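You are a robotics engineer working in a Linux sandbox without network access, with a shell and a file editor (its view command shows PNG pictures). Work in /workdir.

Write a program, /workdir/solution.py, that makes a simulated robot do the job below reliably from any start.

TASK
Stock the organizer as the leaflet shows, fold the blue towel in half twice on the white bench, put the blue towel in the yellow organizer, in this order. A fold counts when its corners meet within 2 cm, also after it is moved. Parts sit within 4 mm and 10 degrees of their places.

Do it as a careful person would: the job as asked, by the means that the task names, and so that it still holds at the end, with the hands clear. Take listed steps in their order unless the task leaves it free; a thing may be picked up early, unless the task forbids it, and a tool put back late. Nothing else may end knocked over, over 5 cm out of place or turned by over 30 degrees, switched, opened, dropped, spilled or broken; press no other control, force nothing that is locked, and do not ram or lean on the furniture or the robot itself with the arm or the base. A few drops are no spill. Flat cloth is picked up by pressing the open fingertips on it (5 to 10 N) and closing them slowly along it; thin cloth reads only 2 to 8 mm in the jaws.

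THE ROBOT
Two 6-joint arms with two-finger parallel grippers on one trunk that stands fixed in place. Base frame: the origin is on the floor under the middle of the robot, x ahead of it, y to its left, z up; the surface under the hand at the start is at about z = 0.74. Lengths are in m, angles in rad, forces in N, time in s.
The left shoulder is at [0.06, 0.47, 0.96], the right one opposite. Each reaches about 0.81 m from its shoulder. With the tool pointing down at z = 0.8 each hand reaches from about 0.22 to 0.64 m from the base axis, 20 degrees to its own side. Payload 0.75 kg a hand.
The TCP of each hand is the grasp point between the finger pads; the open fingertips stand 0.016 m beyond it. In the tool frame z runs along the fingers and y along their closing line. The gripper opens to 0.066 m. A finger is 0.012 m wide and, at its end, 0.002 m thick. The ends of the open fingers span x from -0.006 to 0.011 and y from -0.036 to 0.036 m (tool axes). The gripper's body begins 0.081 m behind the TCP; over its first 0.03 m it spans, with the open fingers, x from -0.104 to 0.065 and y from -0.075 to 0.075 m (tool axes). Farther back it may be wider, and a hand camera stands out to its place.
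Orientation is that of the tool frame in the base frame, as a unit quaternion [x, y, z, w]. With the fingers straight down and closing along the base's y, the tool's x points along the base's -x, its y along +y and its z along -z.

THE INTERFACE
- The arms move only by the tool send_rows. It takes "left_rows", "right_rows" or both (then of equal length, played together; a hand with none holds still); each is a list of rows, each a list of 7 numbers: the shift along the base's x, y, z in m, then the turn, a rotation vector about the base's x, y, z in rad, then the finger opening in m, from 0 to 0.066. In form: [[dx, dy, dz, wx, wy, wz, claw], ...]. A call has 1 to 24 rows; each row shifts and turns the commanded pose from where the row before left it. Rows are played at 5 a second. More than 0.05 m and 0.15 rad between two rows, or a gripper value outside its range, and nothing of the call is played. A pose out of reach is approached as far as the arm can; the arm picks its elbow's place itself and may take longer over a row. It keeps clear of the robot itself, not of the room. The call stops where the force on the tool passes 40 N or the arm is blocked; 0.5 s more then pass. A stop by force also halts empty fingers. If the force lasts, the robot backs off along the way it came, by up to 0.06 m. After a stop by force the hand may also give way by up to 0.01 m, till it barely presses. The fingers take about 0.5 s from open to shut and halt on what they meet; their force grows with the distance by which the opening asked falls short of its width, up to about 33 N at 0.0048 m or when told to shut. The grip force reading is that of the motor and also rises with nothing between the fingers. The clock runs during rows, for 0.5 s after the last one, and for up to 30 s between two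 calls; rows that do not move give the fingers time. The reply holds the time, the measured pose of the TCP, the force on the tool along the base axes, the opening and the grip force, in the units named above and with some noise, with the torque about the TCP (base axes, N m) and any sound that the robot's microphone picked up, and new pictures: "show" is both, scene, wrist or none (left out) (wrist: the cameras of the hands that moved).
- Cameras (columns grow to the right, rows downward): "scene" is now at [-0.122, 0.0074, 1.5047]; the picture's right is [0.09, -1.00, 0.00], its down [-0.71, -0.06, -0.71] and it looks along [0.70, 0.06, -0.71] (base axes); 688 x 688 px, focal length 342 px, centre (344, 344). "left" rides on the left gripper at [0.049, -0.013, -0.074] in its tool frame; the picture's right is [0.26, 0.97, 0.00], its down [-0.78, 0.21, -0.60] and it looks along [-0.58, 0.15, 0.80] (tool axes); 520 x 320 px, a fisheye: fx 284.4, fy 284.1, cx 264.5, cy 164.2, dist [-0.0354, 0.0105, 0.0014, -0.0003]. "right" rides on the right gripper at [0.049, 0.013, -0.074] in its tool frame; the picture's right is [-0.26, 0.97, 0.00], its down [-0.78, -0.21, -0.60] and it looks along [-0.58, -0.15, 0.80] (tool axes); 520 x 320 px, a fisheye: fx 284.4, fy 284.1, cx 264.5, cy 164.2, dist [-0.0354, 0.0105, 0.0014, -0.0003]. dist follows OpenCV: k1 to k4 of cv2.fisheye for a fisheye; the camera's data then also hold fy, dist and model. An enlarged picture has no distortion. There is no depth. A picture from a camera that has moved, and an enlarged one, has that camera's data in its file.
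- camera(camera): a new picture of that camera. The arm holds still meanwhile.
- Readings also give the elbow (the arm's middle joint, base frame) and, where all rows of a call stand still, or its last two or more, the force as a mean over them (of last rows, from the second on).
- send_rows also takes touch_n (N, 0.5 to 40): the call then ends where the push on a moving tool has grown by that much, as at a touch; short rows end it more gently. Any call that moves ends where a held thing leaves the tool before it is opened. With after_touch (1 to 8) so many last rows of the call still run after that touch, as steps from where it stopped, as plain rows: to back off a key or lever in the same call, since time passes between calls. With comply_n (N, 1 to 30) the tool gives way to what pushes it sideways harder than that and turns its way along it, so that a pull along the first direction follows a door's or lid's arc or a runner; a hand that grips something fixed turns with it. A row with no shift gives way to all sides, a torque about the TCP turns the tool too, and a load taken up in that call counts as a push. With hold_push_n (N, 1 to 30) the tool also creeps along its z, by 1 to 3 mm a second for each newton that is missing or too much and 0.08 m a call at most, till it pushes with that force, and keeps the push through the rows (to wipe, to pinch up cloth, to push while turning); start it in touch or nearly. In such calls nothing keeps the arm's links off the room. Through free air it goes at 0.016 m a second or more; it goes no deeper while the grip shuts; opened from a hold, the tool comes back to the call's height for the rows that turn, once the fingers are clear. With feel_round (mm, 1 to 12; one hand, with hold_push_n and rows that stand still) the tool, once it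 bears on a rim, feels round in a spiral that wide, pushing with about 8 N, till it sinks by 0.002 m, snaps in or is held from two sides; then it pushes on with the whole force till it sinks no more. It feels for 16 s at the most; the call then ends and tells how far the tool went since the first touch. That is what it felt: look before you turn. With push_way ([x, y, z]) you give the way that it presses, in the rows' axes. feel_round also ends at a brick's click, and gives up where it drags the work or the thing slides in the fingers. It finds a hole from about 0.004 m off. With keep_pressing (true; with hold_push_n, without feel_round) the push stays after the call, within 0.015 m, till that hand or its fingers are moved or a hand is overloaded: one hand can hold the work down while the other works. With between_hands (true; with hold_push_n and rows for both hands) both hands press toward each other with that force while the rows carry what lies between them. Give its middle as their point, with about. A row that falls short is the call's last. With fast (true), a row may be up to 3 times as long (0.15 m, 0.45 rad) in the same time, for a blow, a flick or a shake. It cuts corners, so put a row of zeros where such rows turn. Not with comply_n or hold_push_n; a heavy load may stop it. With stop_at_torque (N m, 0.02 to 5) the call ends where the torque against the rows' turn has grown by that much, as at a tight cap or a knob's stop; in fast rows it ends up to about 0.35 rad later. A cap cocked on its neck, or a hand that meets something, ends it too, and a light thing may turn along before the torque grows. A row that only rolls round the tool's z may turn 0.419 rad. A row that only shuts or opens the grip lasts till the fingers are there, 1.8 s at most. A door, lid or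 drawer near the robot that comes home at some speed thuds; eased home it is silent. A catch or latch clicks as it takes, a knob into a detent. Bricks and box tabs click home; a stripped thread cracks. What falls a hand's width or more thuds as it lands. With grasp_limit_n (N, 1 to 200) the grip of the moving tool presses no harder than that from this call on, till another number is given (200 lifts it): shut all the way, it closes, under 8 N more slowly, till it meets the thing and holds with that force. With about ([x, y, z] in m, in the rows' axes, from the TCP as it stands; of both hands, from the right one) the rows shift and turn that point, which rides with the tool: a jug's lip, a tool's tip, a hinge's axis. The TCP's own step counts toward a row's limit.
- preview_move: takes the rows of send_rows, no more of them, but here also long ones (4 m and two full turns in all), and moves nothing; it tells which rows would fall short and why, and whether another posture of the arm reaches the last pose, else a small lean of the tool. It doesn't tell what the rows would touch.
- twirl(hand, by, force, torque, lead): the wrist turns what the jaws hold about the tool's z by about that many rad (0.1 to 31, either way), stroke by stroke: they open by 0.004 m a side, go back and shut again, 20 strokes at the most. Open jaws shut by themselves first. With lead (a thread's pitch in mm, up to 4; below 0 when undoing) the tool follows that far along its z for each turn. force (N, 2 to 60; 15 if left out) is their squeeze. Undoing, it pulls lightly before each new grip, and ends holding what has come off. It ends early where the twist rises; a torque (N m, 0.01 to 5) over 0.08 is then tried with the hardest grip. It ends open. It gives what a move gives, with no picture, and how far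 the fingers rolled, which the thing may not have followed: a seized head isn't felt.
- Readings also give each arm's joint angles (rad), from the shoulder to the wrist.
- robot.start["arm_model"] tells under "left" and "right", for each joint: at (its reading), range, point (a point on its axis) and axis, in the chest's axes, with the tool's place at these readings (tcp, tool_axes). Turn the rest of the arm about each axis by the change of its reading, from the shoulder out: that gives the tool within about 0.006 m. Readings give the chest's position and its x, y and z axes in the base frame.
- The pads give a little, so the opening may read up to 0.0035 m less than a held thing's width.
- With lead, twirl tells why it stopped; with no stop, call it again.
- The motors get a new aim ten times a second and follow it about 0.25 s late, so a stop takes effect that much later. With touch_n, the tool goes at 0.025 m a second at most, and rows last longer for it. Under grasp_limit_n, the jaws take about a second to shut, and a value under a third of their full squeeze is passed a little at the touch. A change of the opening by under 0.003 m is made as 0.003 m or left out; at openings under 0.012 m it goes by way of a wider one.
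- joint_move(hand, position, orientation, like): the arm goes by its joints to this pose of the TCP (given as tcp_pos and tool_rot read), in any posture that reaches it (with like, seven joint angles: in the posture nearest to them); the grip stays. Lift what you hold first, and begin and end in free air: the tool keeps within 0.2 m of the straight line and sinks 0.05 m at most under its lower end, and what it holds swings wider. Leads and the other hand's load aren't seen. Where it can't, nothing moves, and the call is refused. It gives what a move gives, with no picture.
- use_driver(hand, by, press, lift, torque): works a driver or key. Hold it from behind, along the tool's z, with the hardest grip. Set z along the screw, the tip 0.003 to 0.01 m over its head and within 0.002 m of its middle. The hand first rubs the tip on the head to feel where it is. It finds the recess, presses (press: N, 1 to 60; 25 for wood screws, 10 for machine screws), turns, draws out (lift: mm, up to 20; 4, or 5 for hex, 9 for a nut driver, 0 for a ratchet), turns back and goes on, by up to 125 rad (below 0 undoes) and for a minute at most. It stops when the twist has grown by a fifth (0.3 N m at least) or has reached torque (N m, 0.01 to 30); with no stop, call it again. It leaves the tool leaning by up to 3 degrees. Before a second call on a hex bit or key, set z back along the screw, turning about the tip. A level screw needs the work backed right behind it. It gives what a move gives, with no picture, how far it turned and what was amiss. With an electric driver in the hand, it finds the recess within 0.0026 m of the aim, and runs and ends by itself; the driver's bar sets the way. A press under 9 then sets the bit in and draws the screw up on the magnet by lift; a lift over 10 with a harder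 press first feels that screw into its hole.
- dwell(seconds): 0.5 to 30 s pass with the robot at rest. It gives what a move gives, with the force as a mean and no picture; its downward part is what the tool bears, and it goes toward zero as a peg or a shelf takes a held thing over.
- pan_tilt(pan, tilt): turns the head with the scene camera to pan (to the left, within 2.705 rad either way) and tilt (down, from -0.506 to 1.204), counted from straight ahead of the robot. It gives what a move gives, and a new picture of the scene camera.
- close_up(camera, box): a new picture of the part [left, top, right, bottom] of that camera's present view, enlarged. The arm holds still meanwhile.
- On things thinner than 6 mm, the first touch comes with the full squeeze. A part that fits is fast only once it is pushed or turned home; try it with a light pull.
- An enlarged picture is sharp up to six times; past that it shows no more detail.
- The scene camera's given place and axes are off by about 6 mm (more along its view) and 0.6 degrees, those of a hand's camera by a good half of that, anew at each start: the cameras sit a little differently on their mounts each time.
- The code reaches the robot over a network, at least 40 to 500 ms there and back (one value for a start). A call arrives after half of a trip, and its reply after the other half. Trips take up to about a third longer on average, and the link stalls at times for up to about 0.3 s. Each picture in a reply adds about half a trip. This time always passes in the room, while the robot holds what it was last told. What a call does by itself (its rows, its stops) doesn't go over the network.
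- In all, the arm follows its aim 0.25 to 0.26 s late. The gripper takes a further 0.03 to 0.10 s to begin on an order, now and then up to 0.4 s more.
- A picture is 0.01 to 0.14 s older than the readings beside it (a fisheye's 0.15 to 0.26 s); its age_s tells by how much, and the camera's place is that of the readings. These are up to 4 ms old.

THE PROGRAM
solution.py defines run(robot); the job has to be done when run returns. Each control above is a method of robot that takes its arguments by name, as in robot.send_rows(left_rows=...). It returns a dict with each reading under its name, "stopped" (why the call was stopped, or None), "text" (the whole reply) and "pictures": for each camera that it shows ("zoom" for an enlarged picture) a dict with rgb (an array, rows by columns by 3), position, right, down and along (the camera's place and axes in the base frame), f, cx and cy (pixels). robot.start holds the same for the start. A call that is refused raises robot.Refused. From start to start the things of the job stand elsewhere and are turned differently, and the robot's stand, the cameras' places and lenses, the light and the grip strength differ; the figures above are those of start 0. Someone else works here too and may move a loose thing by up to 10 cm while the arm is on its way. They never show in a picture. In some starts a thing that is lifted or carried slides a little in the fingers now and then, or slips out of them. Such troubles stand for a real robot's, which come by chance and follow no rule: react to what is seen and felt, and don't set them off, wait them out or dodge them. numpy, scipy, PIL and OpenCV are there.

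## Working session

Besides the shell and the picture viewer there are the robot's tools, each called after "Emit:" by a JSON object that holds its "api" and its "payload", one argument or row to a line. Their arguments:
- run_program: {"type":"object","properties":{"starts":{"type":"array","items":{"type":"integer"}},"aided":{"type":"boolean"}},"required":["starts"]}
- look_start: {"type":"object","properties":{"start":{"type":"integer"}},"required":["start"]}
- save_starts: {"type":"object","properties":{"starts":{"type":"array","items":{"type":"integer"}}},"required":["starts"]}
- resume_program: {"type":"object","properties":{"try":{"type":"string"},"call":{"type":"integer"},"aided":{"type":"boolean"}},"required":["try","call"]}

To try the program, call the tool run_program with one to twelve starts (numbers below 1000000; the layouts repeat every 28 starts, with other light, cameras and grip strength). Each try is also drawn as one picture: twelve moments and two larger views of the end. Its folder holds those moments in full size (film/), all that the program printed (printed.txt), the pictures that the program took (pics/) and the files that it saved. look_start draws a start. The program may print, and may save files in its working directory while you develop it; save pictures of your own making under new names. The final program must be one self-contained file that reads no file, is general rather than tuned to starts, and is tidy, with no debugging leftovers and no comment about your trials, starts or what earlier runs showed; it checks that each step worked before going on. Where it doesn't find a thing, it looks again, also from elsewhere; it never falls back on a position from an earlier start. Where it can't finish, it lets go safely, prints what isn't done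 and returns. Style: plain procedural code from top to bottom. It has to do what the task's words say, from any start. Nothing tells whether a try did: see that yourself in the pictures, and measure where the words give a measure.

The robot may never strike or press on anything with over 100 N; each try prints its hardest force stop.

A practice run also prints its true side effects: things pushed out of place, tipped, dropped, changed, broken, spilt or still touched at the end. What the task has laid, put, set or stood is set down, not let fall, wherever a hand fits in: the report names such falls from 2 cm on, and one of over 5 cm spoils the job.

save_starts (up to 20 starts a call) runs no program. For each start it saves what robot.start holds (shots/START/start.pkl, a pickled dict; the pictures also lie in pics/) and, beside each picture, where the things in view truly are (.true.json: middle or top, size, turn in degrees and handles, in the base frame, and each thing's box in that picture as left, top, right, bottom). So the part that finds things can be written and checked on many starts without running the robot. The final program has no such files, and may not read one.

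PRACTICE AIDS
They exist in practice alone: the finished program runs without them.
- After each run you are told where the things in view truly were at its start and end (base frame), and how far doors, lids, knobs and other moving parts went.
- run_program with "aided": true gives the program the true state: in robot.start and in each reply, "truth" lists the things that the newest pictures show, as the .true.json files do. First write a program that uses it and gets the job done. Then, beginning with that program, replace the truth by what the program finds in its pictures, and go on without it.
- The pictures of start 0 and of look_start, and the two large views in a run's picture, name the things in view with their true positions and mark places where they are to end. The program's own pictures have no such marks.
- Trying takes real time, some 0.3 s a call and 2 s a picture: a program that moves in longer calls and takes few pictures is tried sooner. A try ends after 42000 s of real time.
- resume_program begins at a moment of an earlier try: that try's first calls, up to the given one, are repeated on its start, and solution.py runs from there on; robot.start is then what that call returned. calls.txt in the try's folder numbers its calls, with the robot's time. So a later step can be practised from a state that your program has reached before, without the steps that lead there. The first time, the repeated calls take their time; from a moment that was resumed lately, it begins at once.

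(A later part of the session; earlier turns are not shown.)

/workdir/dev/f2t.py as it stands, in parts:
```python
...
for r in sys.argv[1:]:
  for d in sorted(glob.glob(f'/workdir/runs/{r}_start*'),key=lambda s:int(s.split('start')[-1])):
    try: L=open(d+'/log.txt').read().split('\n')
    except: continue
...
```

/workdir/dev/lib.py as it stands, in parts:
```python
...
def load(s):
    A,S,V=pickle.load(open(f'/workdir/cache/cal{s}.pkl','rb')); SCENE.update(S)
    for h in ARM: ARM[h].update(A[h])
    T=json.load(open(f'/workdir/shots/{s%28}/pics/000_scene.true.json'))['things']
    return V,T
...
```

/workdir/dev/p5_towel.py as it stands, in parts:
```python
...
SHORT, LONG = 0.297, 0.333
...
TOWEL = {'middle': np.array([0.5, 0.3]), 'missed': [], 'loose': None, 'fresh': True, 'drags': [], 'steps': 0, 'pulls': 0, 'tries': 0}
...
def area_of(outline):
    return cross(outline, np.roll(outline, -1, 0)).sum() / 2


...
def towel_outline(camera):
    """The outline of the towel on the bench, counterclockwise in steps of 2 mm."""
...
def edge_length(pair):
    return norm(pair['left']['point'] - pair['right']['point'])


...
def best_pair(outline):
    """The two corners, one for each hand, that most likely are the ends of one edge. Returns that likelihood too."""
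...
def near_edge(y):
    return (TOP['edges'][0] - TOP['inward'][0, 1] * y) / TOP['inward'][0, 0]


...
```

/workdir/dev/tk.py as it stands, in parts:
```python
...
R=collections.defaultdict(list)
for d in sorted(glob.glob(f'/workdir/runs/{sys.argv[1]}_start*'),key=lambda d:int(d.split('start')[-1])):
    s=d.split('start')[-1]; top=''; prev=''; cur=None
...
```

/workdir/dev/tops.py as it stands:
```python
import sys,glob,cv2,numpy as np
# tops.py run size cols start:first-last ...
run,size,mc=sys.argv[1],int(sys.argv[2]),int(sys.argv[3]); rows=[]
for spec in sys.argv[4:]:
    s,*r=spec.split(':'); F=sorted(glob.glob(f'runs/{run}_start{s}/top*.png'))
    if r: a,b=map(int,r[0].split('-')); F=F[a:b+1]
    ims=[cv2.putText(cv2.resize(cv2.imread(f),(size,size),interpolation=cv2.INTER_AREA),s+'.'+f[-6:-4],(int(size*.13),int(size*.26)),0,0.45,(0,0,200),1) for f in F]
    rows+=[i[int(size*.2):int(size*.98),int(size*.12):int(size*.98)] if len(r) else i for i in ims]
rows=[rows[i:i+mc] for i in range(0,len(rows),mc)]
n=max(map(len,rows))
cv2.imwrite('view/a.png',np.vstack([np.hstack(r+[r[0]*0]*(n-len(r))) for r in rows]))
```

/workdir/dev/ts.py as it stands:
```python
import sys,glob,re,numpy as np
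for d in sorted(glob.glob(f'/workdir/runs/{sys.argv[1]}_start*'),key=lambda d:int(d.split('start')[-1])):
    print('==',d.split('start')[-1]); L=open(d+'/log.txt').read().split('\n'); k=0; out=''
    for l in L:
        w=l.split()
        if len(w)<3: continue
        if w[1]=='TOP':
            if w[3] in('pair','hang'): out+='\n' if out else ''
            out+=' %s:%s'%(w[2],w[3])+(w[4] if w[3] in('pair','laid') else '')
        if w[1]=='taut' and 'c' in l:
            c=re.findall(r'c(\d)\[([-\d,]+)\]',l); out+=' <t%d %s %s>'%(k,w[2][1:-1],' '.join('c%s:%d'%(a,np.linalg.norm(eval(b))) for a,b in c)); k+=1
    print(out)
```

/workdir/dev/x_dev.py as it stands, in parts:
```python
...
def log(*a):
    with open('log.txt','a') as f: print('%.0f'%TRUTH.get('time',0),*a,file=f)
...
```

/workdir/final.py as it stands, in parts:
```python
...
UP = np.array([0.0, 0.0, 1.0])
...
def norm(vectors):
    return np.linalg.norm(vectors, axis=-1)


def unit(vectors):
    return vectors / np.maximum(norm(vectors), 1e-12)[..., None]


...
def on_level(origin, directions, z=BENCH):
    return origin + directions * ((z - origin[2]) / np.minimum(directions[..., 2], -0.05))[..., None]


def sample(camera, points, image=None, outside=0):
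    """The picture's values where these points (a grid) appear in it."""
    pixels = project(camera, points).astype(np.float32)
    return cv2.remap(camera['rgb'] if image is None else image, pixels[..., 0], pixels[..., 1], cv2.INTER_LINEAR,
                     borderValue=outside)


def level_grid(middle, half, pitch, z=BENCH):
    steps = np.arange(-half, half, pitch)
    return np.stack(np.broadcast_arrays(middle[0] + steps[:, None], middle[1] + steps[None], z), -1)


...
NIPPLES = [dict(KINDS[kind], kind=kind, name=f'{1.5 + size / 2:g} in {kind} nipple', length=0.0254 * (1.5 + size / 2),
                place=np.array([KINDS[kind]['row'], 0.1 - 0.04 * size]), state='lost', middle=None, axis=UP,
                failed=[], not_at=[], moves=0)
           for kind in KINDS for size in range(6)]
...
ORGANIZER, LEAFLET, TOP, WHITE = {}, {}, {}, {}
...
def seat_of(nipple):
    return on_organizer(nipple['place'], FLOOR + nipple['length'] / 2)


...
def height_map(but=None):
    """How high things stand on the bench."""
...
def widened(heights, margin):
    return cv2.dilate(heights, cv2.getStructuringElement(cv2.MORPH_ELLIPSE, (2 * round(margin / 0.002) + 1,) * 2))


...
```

View /workdir/view/a.png

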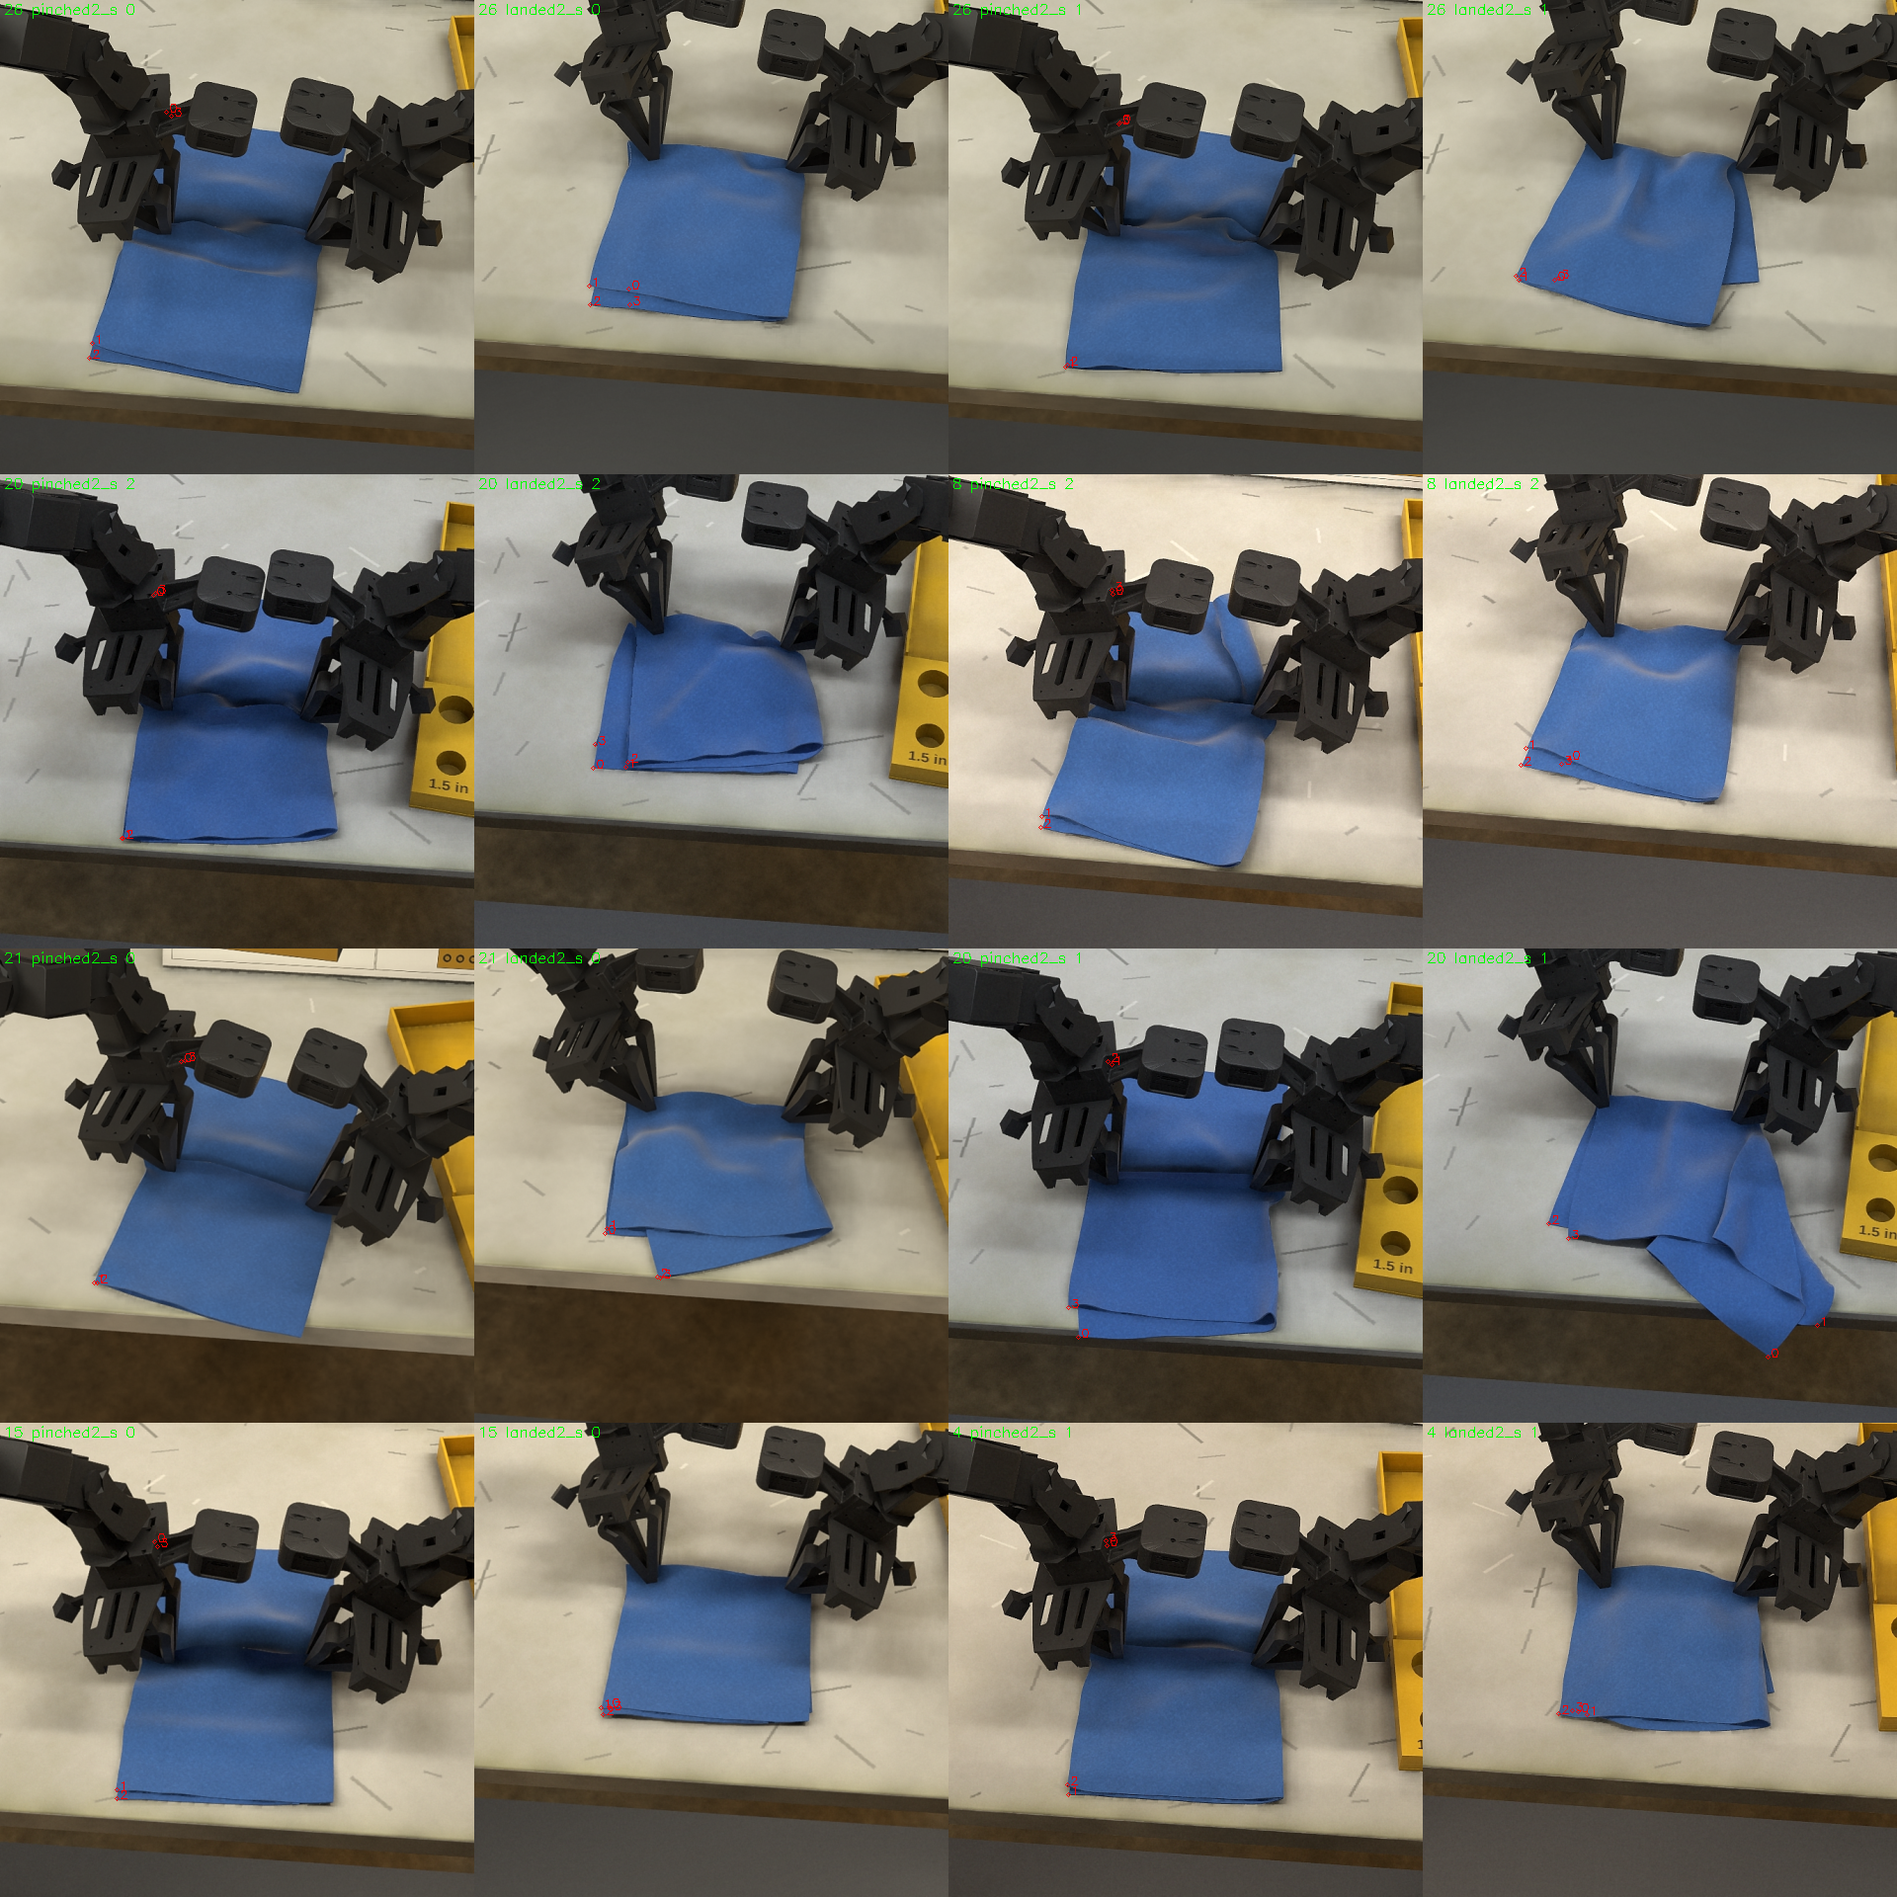

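```bash
cd /workdir; cat > dev/pr.py <<'E'
import sys,glob,re,pickle,os
for f in sorted(glob.glob('/workdir/dev/p[1-6]_*.py')): exec(open(f).read())
rows=[]
for r in sys.argv[1:]:
  for d in sorted(glob.glob(f'/workdir/runs/{r}_start*'),key=lambda s:int(s.split('start')[-1])):
    L=[l.split() for l in open(d+'/log.txt')]; T=[(int(w[0]),int(w[2]),w[3],w[4]) for w in L if len(w)>4 and w[1]=='TOP' and w[3]!='end']
    for i,(t,k,tag,v) in enumerate(T):
        if tag!='pair': continue
        D=pickle.load(open(f'{d}/top{k:02d}.pkl','rb')); TOP.update(D['top']); ORGANIZER.update(D['org']); LEAFLET.update(D['leaf'])
        TOP['towel']=False
        for n in NIPPLES: n.update(state='seated', middle=seat_of(n), axis=UP)
        TOP['heights']=widened(height_map(),0.012)
        prev=[x for x in T[:i] if x[2]!='pull'][-1:] or [(0,0,'-','')]
        TOWEL['loose']=np.pi if prev[0][2]=='F1' else None
        o=towel_outline(D['cam']); s,p=best_pair(o)
        j=i+1; out=[]
        while j<len(T) and T[j][2] in('laid','pull'):
            if T[j][2]=='laid': out.append(T[j][3])
            j+=1
        off=[int(1e3*norm(D['tc'][:,:2]-p[h]['point']).min()) for h in ('left','right')] if p else ''
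        rows.append((prev[0][2],f"{d.split('start')[-1]}.{k} after {prev[0][2]}{prev[0][3] if prev[0][2]=='laid' else ''} s{v} len{1e3*edge_length(p) if p else 0:.0f} a{area_of(o)/SHORT/LONG:.2f} off{off} -> {out} {T[j][2].upper() if j<len(T) and T[j][2]=='fold' else ''}".replace("'",'').replace(', ',',')))
for k,r in sorted(rows,key=lambda r:r[0]): print(r)
E
python3 dev/pr.py 122
```

```text
24.2 after - s0.64 len278 a0.82 off[4,5] -> [330,291] FOLD
4.31 after F1 s0.73 len296 a0.51 off[2,31] -> [324,206] 
6.39 after F1 s0.64 len290 a0.49 off[1,2] -> [185] 
8.38 after F1 s0.60 len283 a0.52 off[2,2] -> [294] FOLD
13.24 after F1 s0.84 len292 a0.53 off[2,3] -> [185] 
20.25 after F1 s0.73 len295 a0.50 off[1,4] -> [297] FOLD
20.29 after F1 s0.44 len299 a0.51 off[7,1] -> [291] FOLD
24.22 after F1 s0.64 len302 a0.51 off[5,1] -> [292] FOLD
26.31 after F1 s0.51 len306 a0.52 off[3,1] -> [191] 
1.1 after drag s0.26 len261 a0.51 off[33,110] -> [299] 
4.2 after drag s0.24 len270 a0.64 off[76,1] -> [327,291] FOLD
6.1 after drag s0.29 len281 a0.44 off[0,7] -> [294] FOLD
6.32 after drag s0.61 len294 a0.90 off[5,4] -> [] 
6.49 after drag s0.12 len300 a0.66 off[96,61] -> [] 
8.1 after drag s0.33 len279 a0.51 off[1,6] -> [292] FOLD
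9.1 after drag s0.40 len311 a0.46 off[2,36] -> [332,255] 
11.1 after drag s0.56 len300 a0.47 off[1,42] -> [321,246] 
11.29 after drag s0.36 len319 a0.73 off[1,2] -> [333,200] 
13.1 after drag s0.21 len322 a0.57 off[43,3] -> [210] 
13.5 after drag s0.19 len334 a0.78 off[18,2] -> [] 
13.28 after drag s0.39 len318 a0.66 off[5,4] -> [333,297] FOLD
15.1 after drag s0.45 len305 a0.51 off[1,55] -> [333,89] 
20.1 after drag s0.22 len245 a0.35 off[0,42] -> [300] FOLD
21.1 after drag s0.25 len256 a0.29 off[40,46] -> [] 
21.4 after drag s0.12 len245 a0.32 off[7,42] -> [236] 
26.1 after drag s0.26 len345 a0.49 off[1,76] -> [213] 
26.34 after drag s0.39 len278 a0.59 off[36,24] -> [297] FOLD
1.3 after laid299 s0.77 len329 a0.89 off[2,5] -> [337,298] FOLD
4.21 after laid296 s0.66 len292 a0.64 off[3,29] -> [290] 
4.23 after laid290 s0.42 len278 a0.85 off[9,44] -> [300] 
4.25 after laid300 s0.87 len292 a0.76 off[2,30] -> [287] 
4.27 after laid287 s0.65 len275 a0.84 off[4,48] -> [300] FOLD
6.23 after laid186 s0.37 len310 a0.49 off[2,21] -> [291] 
8.18 after laid293 s0.92 len291 a0.79 off[2,2] -> [296] FOLD
9.6 after laid255 s0.75 len252 a0.73 off[1,33] -> [258] 
9.10 after laid258 s0.55 len249 a0.76 off[4,33] -> [253] 
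9.26 after laid250 s0.37 len243 a0.72 off[2,23] -> [257] 
11.5 after laid246 s0.33 len321 a0.41 off[2,2] -> [333,258] 
11.9 after laid258 s0.32 len247 a0.85 off[1,33] -> [294] FOLD
15.11 after laid287 s0.58 len290 a0.89 off[1,0] -> [304] FOLD
15.47 after laid270 s0.31 len254 a0.71 off[14,19] -> [275] 
15.49 after laid275 s0.49 len256 a0.61 off[12,0] -> [] 
20.12 after laid299 s0.51 len279 a0.98 off[7,1] -> [296] FOLD
21.8 after laid236 s0.56 len233 a0.76 off[0,38] -> [256] 
21.11 after laid256 s0.79 len255 a0.75 off[2,32] -> [240] 
21.19 after laid267 s0.77 len254 a0.64 off[1,62] -> [265] 
21.21 after laid265 s0.93 len265 a0.69 off[1,61] -> [329,259] 
21.28 after laid259 s0.93 len287 a0.80 off[2,2] -> [297] FOLD
21.38 after laid288 s0.31 len315 a0.43 off[2,3] -> [172] 
24.30 after laid179 s0.49 len264 a0.61 off[6,0] -> [292] FOLD
26.3 after laid213 s0.32 len290 a0.61 off[0,31] -> [279] 
26.5 after laid279 s0.91 len282 a0.74 off[0,41] -> [265] 
26.7 after laid265 s0.28 len340 a0.70 off[30,2] -> [195] 
6.33 after pair s0.28 len294 a0.90 off[5,4] -> [] 
6.34 after pair s0.13 len289 a0.90 off[3,4] -> [294] FOLD
```

```bash
cd /workdir; python3 dev/tops.py 122 380 6 6:40-40 13:25-25 26:32-32 13:2-2 26:2-2 21:39-39 26:8-8 4:32-34 11:30-32 15:2-6 24:28-29 6:21-22 26:13-13; python3 dev/ts.py 122 | cut -c1-150 | head -100
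```

```text
== 1
 0:drag
 1:pair0.26 <t0 312 c0:6 c3:90> 2:laid299
 3:pair0.77 <t1 312 c1:19 c2:2> 4:laid337 5:end <t2 290 c3:16 c2:2> 6:laid298 7:fold 8:F1 9:turned 10:F2 11:staged 12:T 13:T
 14:hang 15:end
 16:hang 17:end <t3 385 c1:17 c3:35> 18:end <t4 272 c2:19 c3:35> 19:laid298 20:fold 21:F1 22:turned 23:F2
 24:hang 25:end <t5 388 c0:35 c2:27> 26:end <t6 269 c3:15 c2:26> 27:laid291 28:fold 29:F1 30:turned 31:F2 32:staged 33:T
== 4
 0:drag 1:drag
 2:pair0.24 <t0 253 c2:53 c1:30> 3:laid327 4:end <t1 222 c0:10 c1:26> 5:laid291 6:fold 7:F1 8:turned 9:F2 10:staged 11:T
 12:hang 13:end
 14:hang 15:end <t2 265 c2:54 c0:38> 16:laid196
 17:hang 18:end <t3 382 c2:4 c0:53> 19:end <t4 299 c3:24 c0:42> 20:laid296
 21:pair0.66 <t5 286 c2:7 c1:19> 22:laid290
 23:pair0.42 <t6 258 c3:25 c0:29> 24:laid300
 25:pair0.87 <t7 286 c2:16 c1:21> 26:laid287
 27:pair0.65 <t8 250 c3:15 c0:25> 28:laid300 29:fold 30:F1
 31:pair0.73 <t9 275 c2:35 c1:14> 32:laid324 33:end <t10 213 c0:19 c1:18> 34:laid206
 35:hang 36:end <t11 382 c3:16 c1:15> 37:end <t12 252 c0:10 c1:23> 38:laid299 39:fold 40:F1 41:turned 42:F2
 43:hang
== 6
 0:drag
 1:pair0.29 <t0 273 c3:9 c2:5> 2:laid294 3:pull 4:fold 5:F1 6:turned 7:F2 8:staged 9:T 10:T 11:T 12:T 13:T 14:T 15:T 16:T
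 17:hang 18:end
 19:hang 20:end <t1 340 c2:68 c0:15> 21:end <t2 303 c3:8 c0:25> 22:laid186
 23:pair0.37 <t3 321 c2:5 c0:31> 24:laid291
 25:hang 26:end <t4 378 c0:14 c2:5> 27:end <t5 241 c3:5 c2:4> 28:laid292 29:pull 30:pull 31:drag
 32:pair0.61
 33:pair0.28
 34:pair0.13 <t6 272 c0:22 c1:24> 35:laid294 36:pull 37:fold 38:F1
 39:pair0.64 <t7 250 c3:19 c2:29> 40:laid185
 41:hang 42:end <t8 377 c1:2 c3:78> 43:end <t9 192 c2:13 c3:73> 44:laid222 45:pull 46:pull 47:drag 48:drag
 49:pair0.12
== 8
 0:drag
 1:pair0.33 <t0 258 c3:10 c2:25> 2:laid292 3:fold 4:F1 5:turned 6:F2 7:staged 8:T
 9:hang 10:end
 11:hang 12:end <t1 296 c3:75 c1:37> 13:laid259
 14:hang 15:end <t2 378 c0:6 c2:29> 16:end <t3 275 c3:21 c2:37> 17:laid293
 18:pair0.92 <t4 269 c0:4 c1:3> 19:laid296 20:fold 21:F1 22:turned 23:F2 24:staged 25:T
 26:hang 27:end
 28:hang 29:end
 30:hang 31:end
 32:hang 33:end <t5 353 c3:126 c1:31> 34:end <t6 239 c0:21 c1:31> 35:laid293 36:fold 37:F1
 38:pair0.60 <t7 246 c3:24 c2:34> 39:laid294 40:fold 41:F1 42:turned 43:F2
 44:hang
== 9
 0:drag
 1:pair0.40 <t0 286 c2:27 c1:32> 2:laid332 3:end <t1 210 c0:18 c1:29> 4:laid255 5:pull
 6:pair0.75 <t2 226 c3:18 c2:32> 7:laid258 8:pull 9:pull
 10:pair0.55 <t3 227 c0:11 c1:24> 11:laid253 12:pull 13:drag
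 14:hang 15:end <t4 369 c2:24 c0:5> 16:end <t5 272 c3:2 c0:3> 17:laid258 18:drag 19:drag 20:pull
 21:hang 22:end <t6 381 c2:9 c0:37> 23:end <t7 197 c1:27 c0:31> 24:laid250 25:pull
 26:pair0.37 <t8 232 c2:4 c3:28> 27:laid257 28:pull 29:pull 30:drag 31:drag
 32:hang 33:end <t9 379 c2:17 c0:41> 34:end 35:end <t10 378 c2:4 c0:42> 36:end 37:end <t11 299 c2:72 c0:42> 38:laid235
 39:hang 40:end <t12 370 c1:34 c3:16> 41:end
== 11
 0:drag
 1:pair0.56 <t0 310 c3:2 c0:36> 2:laid321 3:end <t1 310 c2:3 c0:36> 4:laid246
 5:pair0.33 <t2 302 c2:15 c1:19> 6:laid333 7:end <t3 257 c0:14 c1:22> 8:laid258
 9:pair0.32 <t4 230 c3:18 c2:28> 10:laid294 11:fold 12:F1 13:turned 14:F2
 15:hang 16:end <t5 389 c1:9 c3:17> 17:end <t6 273 c2:5 c3:24> 18:laid299 19:fold 20:F1 21:turned 22:F2
 23:hang 24:end <t7 383 c0:28 c2:32> 25:end <t8 316 c1:5 c2:30> 26:laid259 27:drag 28:drag
 29:pair0.36 <t9 293 c0:22 c3:15> 30:laid333 31:end <t10 221 c2:19 c3:15> 32:laid200 33:drag 34:drag
 35:hang 36:end <t11 369 c2:18 c0:35> 37:end <t12 263 c1:19 c0:46> 38:laid266
== 13
 0:drag
 1:pair0.21 <t0 310 c0:38 c2:12> 2:laid210 3:drag 4:drag
 5:pair0.19
 6:hang 7:end
 8:hang 9:end
 10:hang 11:end
 12:hang 13:end
 14:hang 15:end
 16:hang 17:end
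 18:hang 19:end <t1 373 c1:3 c3:47> 20:end <t2 216 c2:17 c3:55> 21:laid292 22:fold 23:F1
 24:pair0.84 <t3 318 c2:8 c0:26> 25:laid185 26:drag 27:pull
 28:pair0.39 <t4 305 c3:2 c0:10> 29:laid333 30:end <t5 270 c1:15 c0:10> 31:laid297 32:fold 33:F1 34:turned 35:F2 36:staged 37:T
== 15
 0:drag
 1:pair0.45 <t0 313 c3:2 c0:45> 2:laid333 3:end 4:end <t1 376 c2:29 c0:55> 5:end <t2 311 c3:1 c0:55> 6:laid89
 7:hang 8:end <t3 390 c3:9 c1:54> 9:end <t4 210 c0:17 c1:50> 10:laid287
 11:pair0.58 <t5 282 c3:16 c2:6> 12:laid304 13:fold 14:F1 15:turned 16:F2 17:staged 18:T
 19:hang 20:end
 21:hang 22:end
 23:hang 24:end
 25:hang 26:end
 27:hang 28:end
 29:hang 30:end
 31:hang 32:end
 33:hang 34:end
 35:hang 36:end
 37:hang 38:end
 39:hang 40:end <t6 188 c2:38 c0:21> 41:laid199
 42:hang 43:end <t7 388 c0:367 c0:37> 44:end <t8 387 c2:3 c0:38> 45:end <t9 296 c3:12 c0:10> 46:laid270
 47:pair0.31 <t10 246 c2:6 c1:41> 48:laid275
 49:pair0.49
== 20
 0:drag
 1:pair0.22 <t0 256 c3:1 c2:29> 2:laid300 3:fold 4:F1 5:turned 6:F2
```

View /workdir/view/a.png

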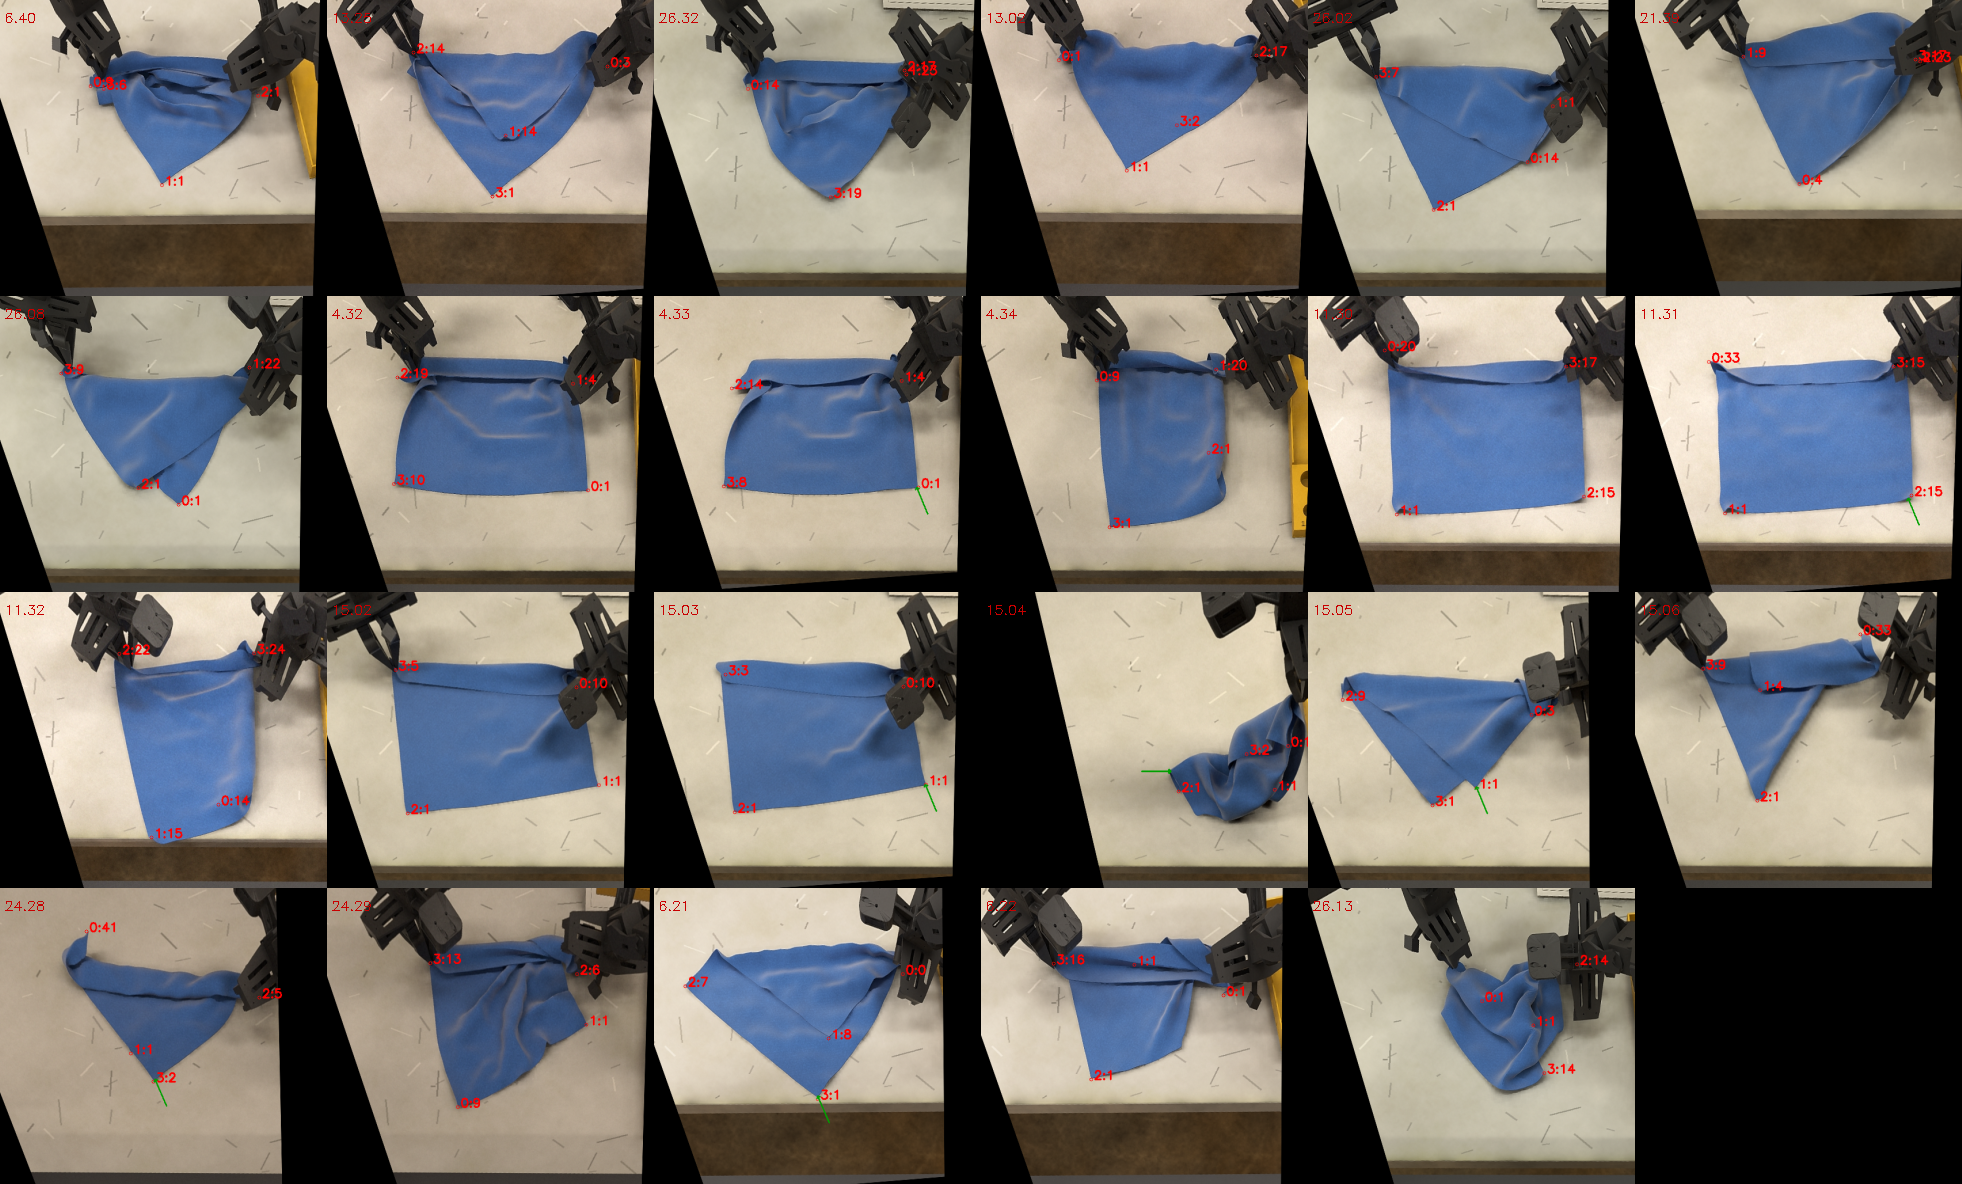

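```bash
cd /workdir; cat > dev/en.py <<'E'
import sys,glob,re,pickle,os
for f in sorted(glob.glob('/workdir/dev/p[1-6]_*.py')): exec(open(f).read())
ims=[]
for d in sorted(glob.glob(f'/workdir/runs/{sys.argv[1]}_start*'),key=lambda s:int(s.split('start')[-1])):
    L=[l.split() for l in open(d+'/log.txt')]; T=[(int(w[0]),int(w[2]),w[3]) for w in L if len(w)>4 and w[1]=='TOP']
    for i,(t,k,tag) in enumerate(T):
        if tag!='end': continue
        D=pickle.load(open(f'{d}/top{k:02d}.pkl','rb')); h=list(D['tips'])[0]
        if D['tips'][h][2]<0.85: continue
        j=np.argmax(norm(D['tc']-D['tips'][h])); p=D['tc'][j]; cam=D['cam']; mid=p[:2]+0.03*unit(D['tips'][h][:2]-p[:2]); half=0.11
        im=sample(cam,level_grid(mid,half,0.001,0.743))[::-1,::-1,::-1][:220,:220].copy()
        for n,q in enumerate(D['tc']):
            u=on_level(cam['pos'],unit(q-cam['pos']),0.743); u=(int((mid[1]+half-u[1])*1e3),int((mid[0]+half-u[0])*1e3))
            cv2.circle(im,u,3,(0,0,255),1); cv2.putText(im,'%d'%round((q[2]-0.74)*1e3),(u[0]+4,u[1]),0,0.4,(0,0,255),1)
        cv2.putText(im,f"{d.split('start')[-1]}.{k} {h[0]}{int(1e3*norm(D['tc']-D['tips'][h]).min())} ({p[0]:.2f},{p[1]:.2f})",(2,14),0,0.45,(0,90,0),1); ims.append(im)
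c=9; ims=ims[:int(sys.argv[2]) if len(sys.argv)>2 else 99]; ims+=[ims[0]*0]*(-len(ims)%c)
cv2.imwrite('/workdir/view/a.png',np.vstack([np.hstack(ims[i:i+c]) for i in range(0,len(ims),c)]))
E
python3 dev/en.py 122 63
```

```text
(no output)
```

View /workdir/view/a.png

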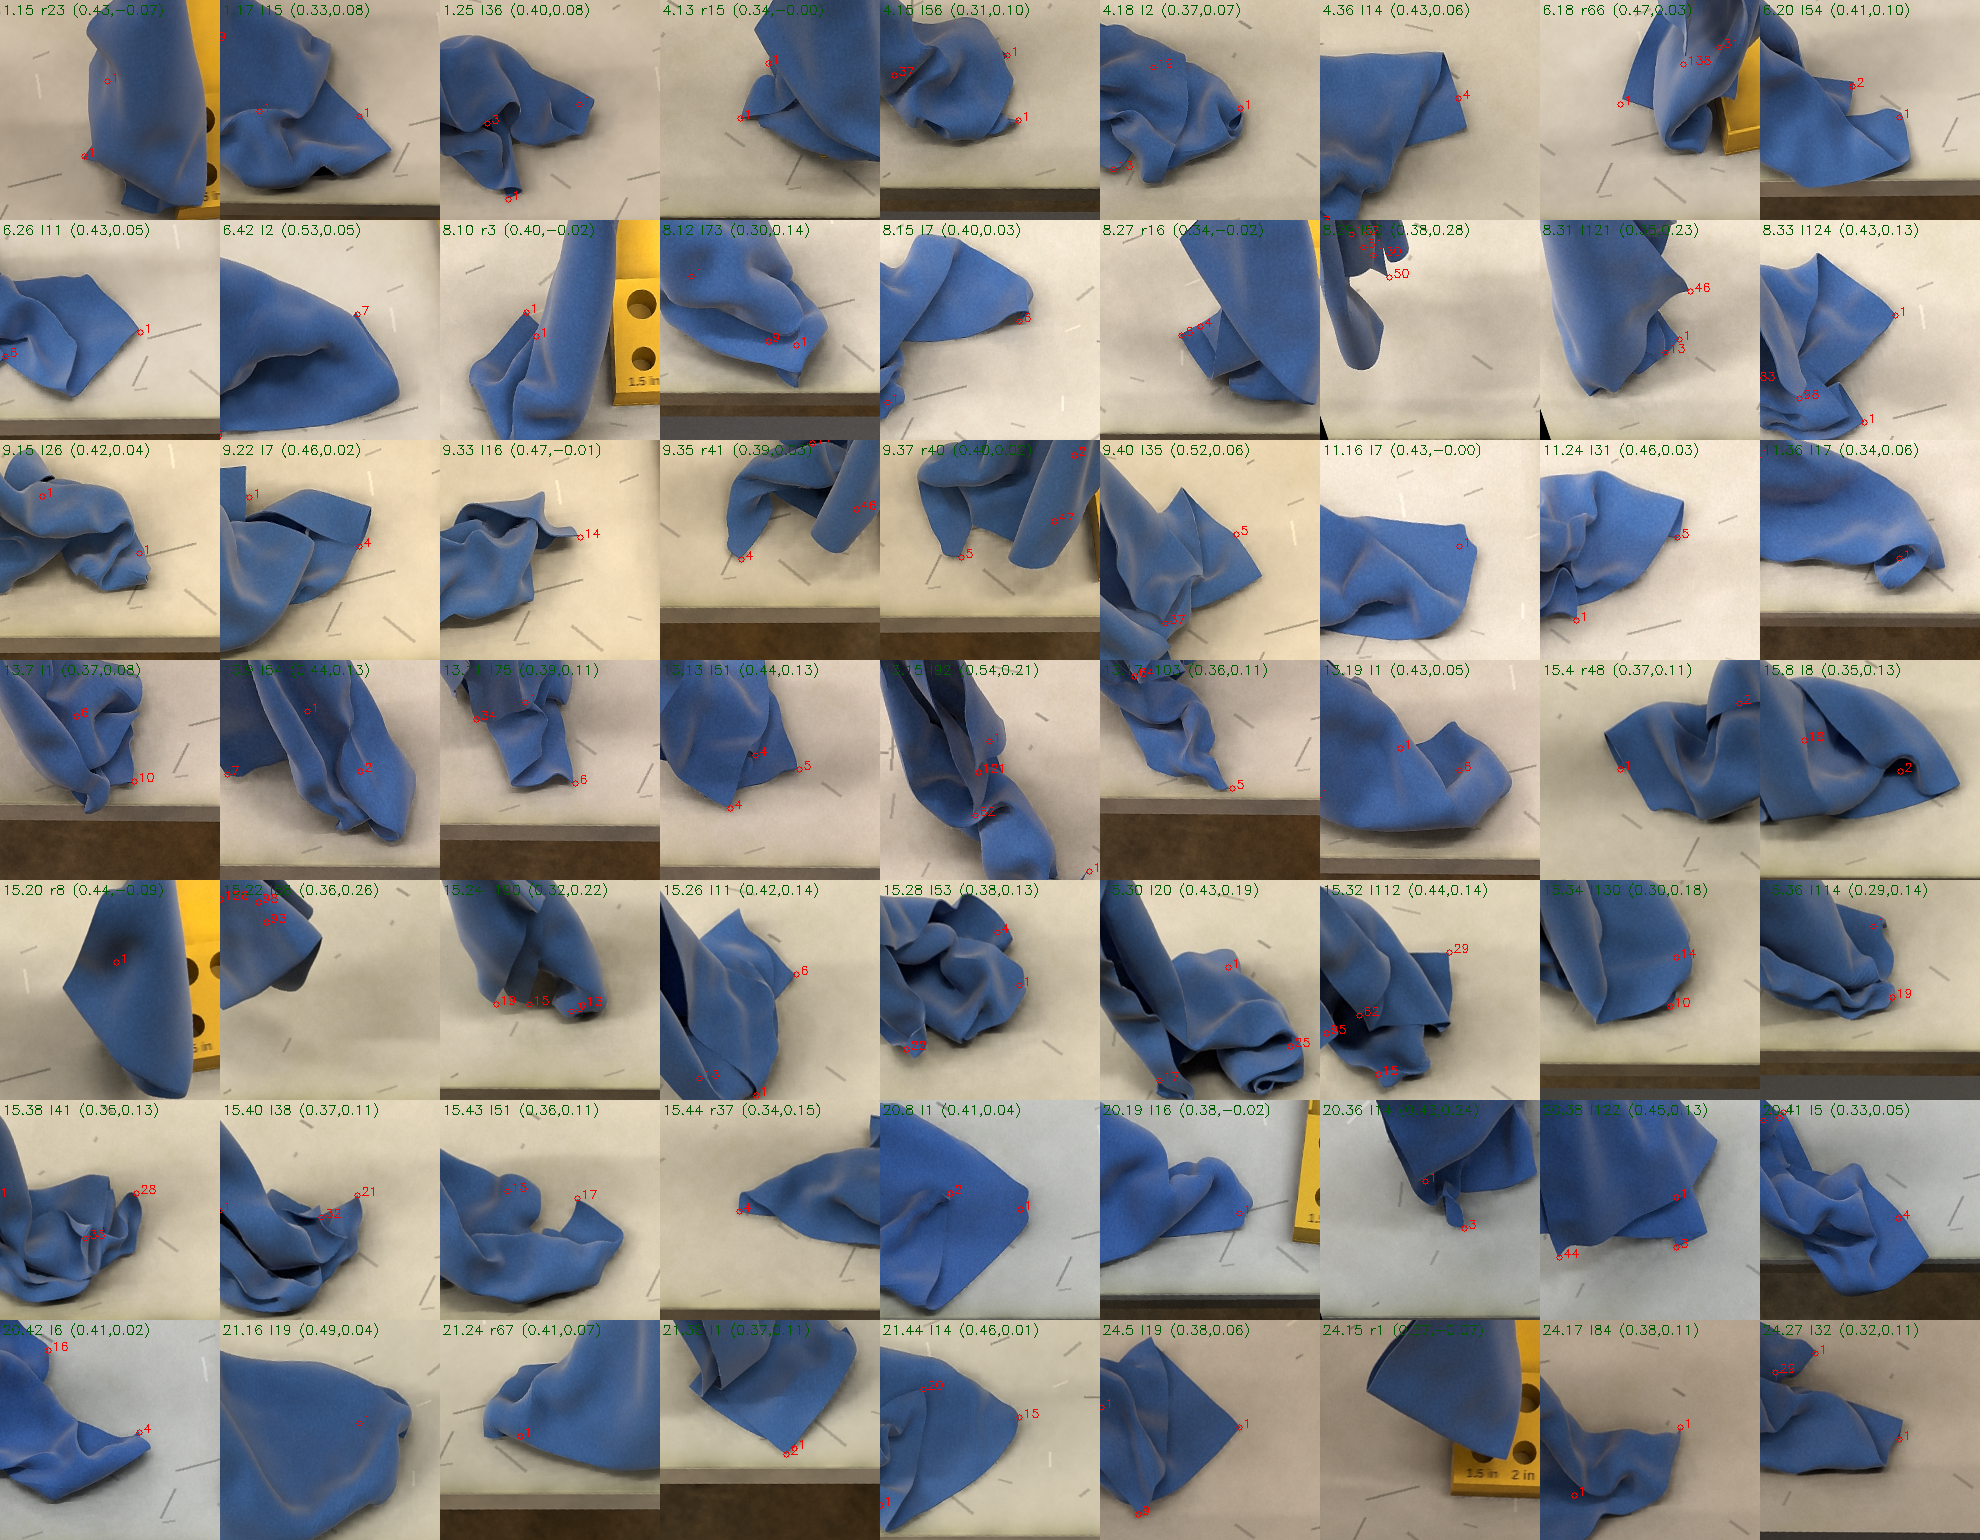

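```bash
cd /workdir; cat > dev/ld.py <<'E'
import sys,glob,re,pickle,os
for f in sorted(glob.glob('/workdir/dev/p[1-6]_*.py')): exec(open(f).read())
for d in sorted(glob.glob(f'/workdir/runs/{sys.argv[1]}_start*'),key=lambda s:int(s.split('start')[-1])):
    L=[l.split() for l in open(d+'/log.txt')]; T=[(int(w[0]),int(w[2]),w[3],w[4],i) for i,w in enumerate(L) if len(w)>4 and w[1]=='TOP']
    for i,(t,k,tag,v,li) in enumerate(T):
        if tag!='laid' or float(v)<235: continue
        D=pickle.load(open(f'{d}/top{k:02d}.pkl','rb')); TOP.update(D['top']); o=towel_outline(D['cam']); tp=D['tips']
        y=(tp['left'][1]+tp['right'][1])/2; m=o[np.abs(o[:,1]-y)<0.03,0]
        c=[int(np.argmin(norm(D['tc']-tp[h]))) for h in ('left','right')]; kind='short' if sorted(c) in([0,1],[2,3]) else 'LONG'
        nxt=[x[2] for x in T[i+1:i+4] if x[2]!='pull'][:1]
        f1=[w for w in L[li:] if len(w)>4 and w[1]=='LAID'][:1] if nxt==['fold'] else []
        tk=''
        if nxt==['end']:
            j=T[i+1][4]+1
            while L[j][1] not in('TOP','part'): 
                if L[j][1] in('nip','pinch'): tk+=' '+L[j][1][0]+L[j][L[j].index('effort')+1]
                if L[j][1]=='closed': tk+='w'+L[j][3]
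                j+=1
        print(f"{d.split('start')[-1]}.{k} {T[i-1][2]} {kind} w{v} D{1e3*np.ptp(m):.0f} near{1e3*(m.min()-near_edge(y)):.0f} far{1e3*(m.max()-(tp['left'][0]+tp['right'][0])/2):.0f} sp{1e3*norm(tp['left']-tp['right']):.0f}",*nxt,*[w[4] for w in f1],tk)
E
python3 dev/ld.py 122 | sort -k3,3 -k4,4 | paste - - | column -t -s $'\t'
```

```text
bash: column: command not found
```

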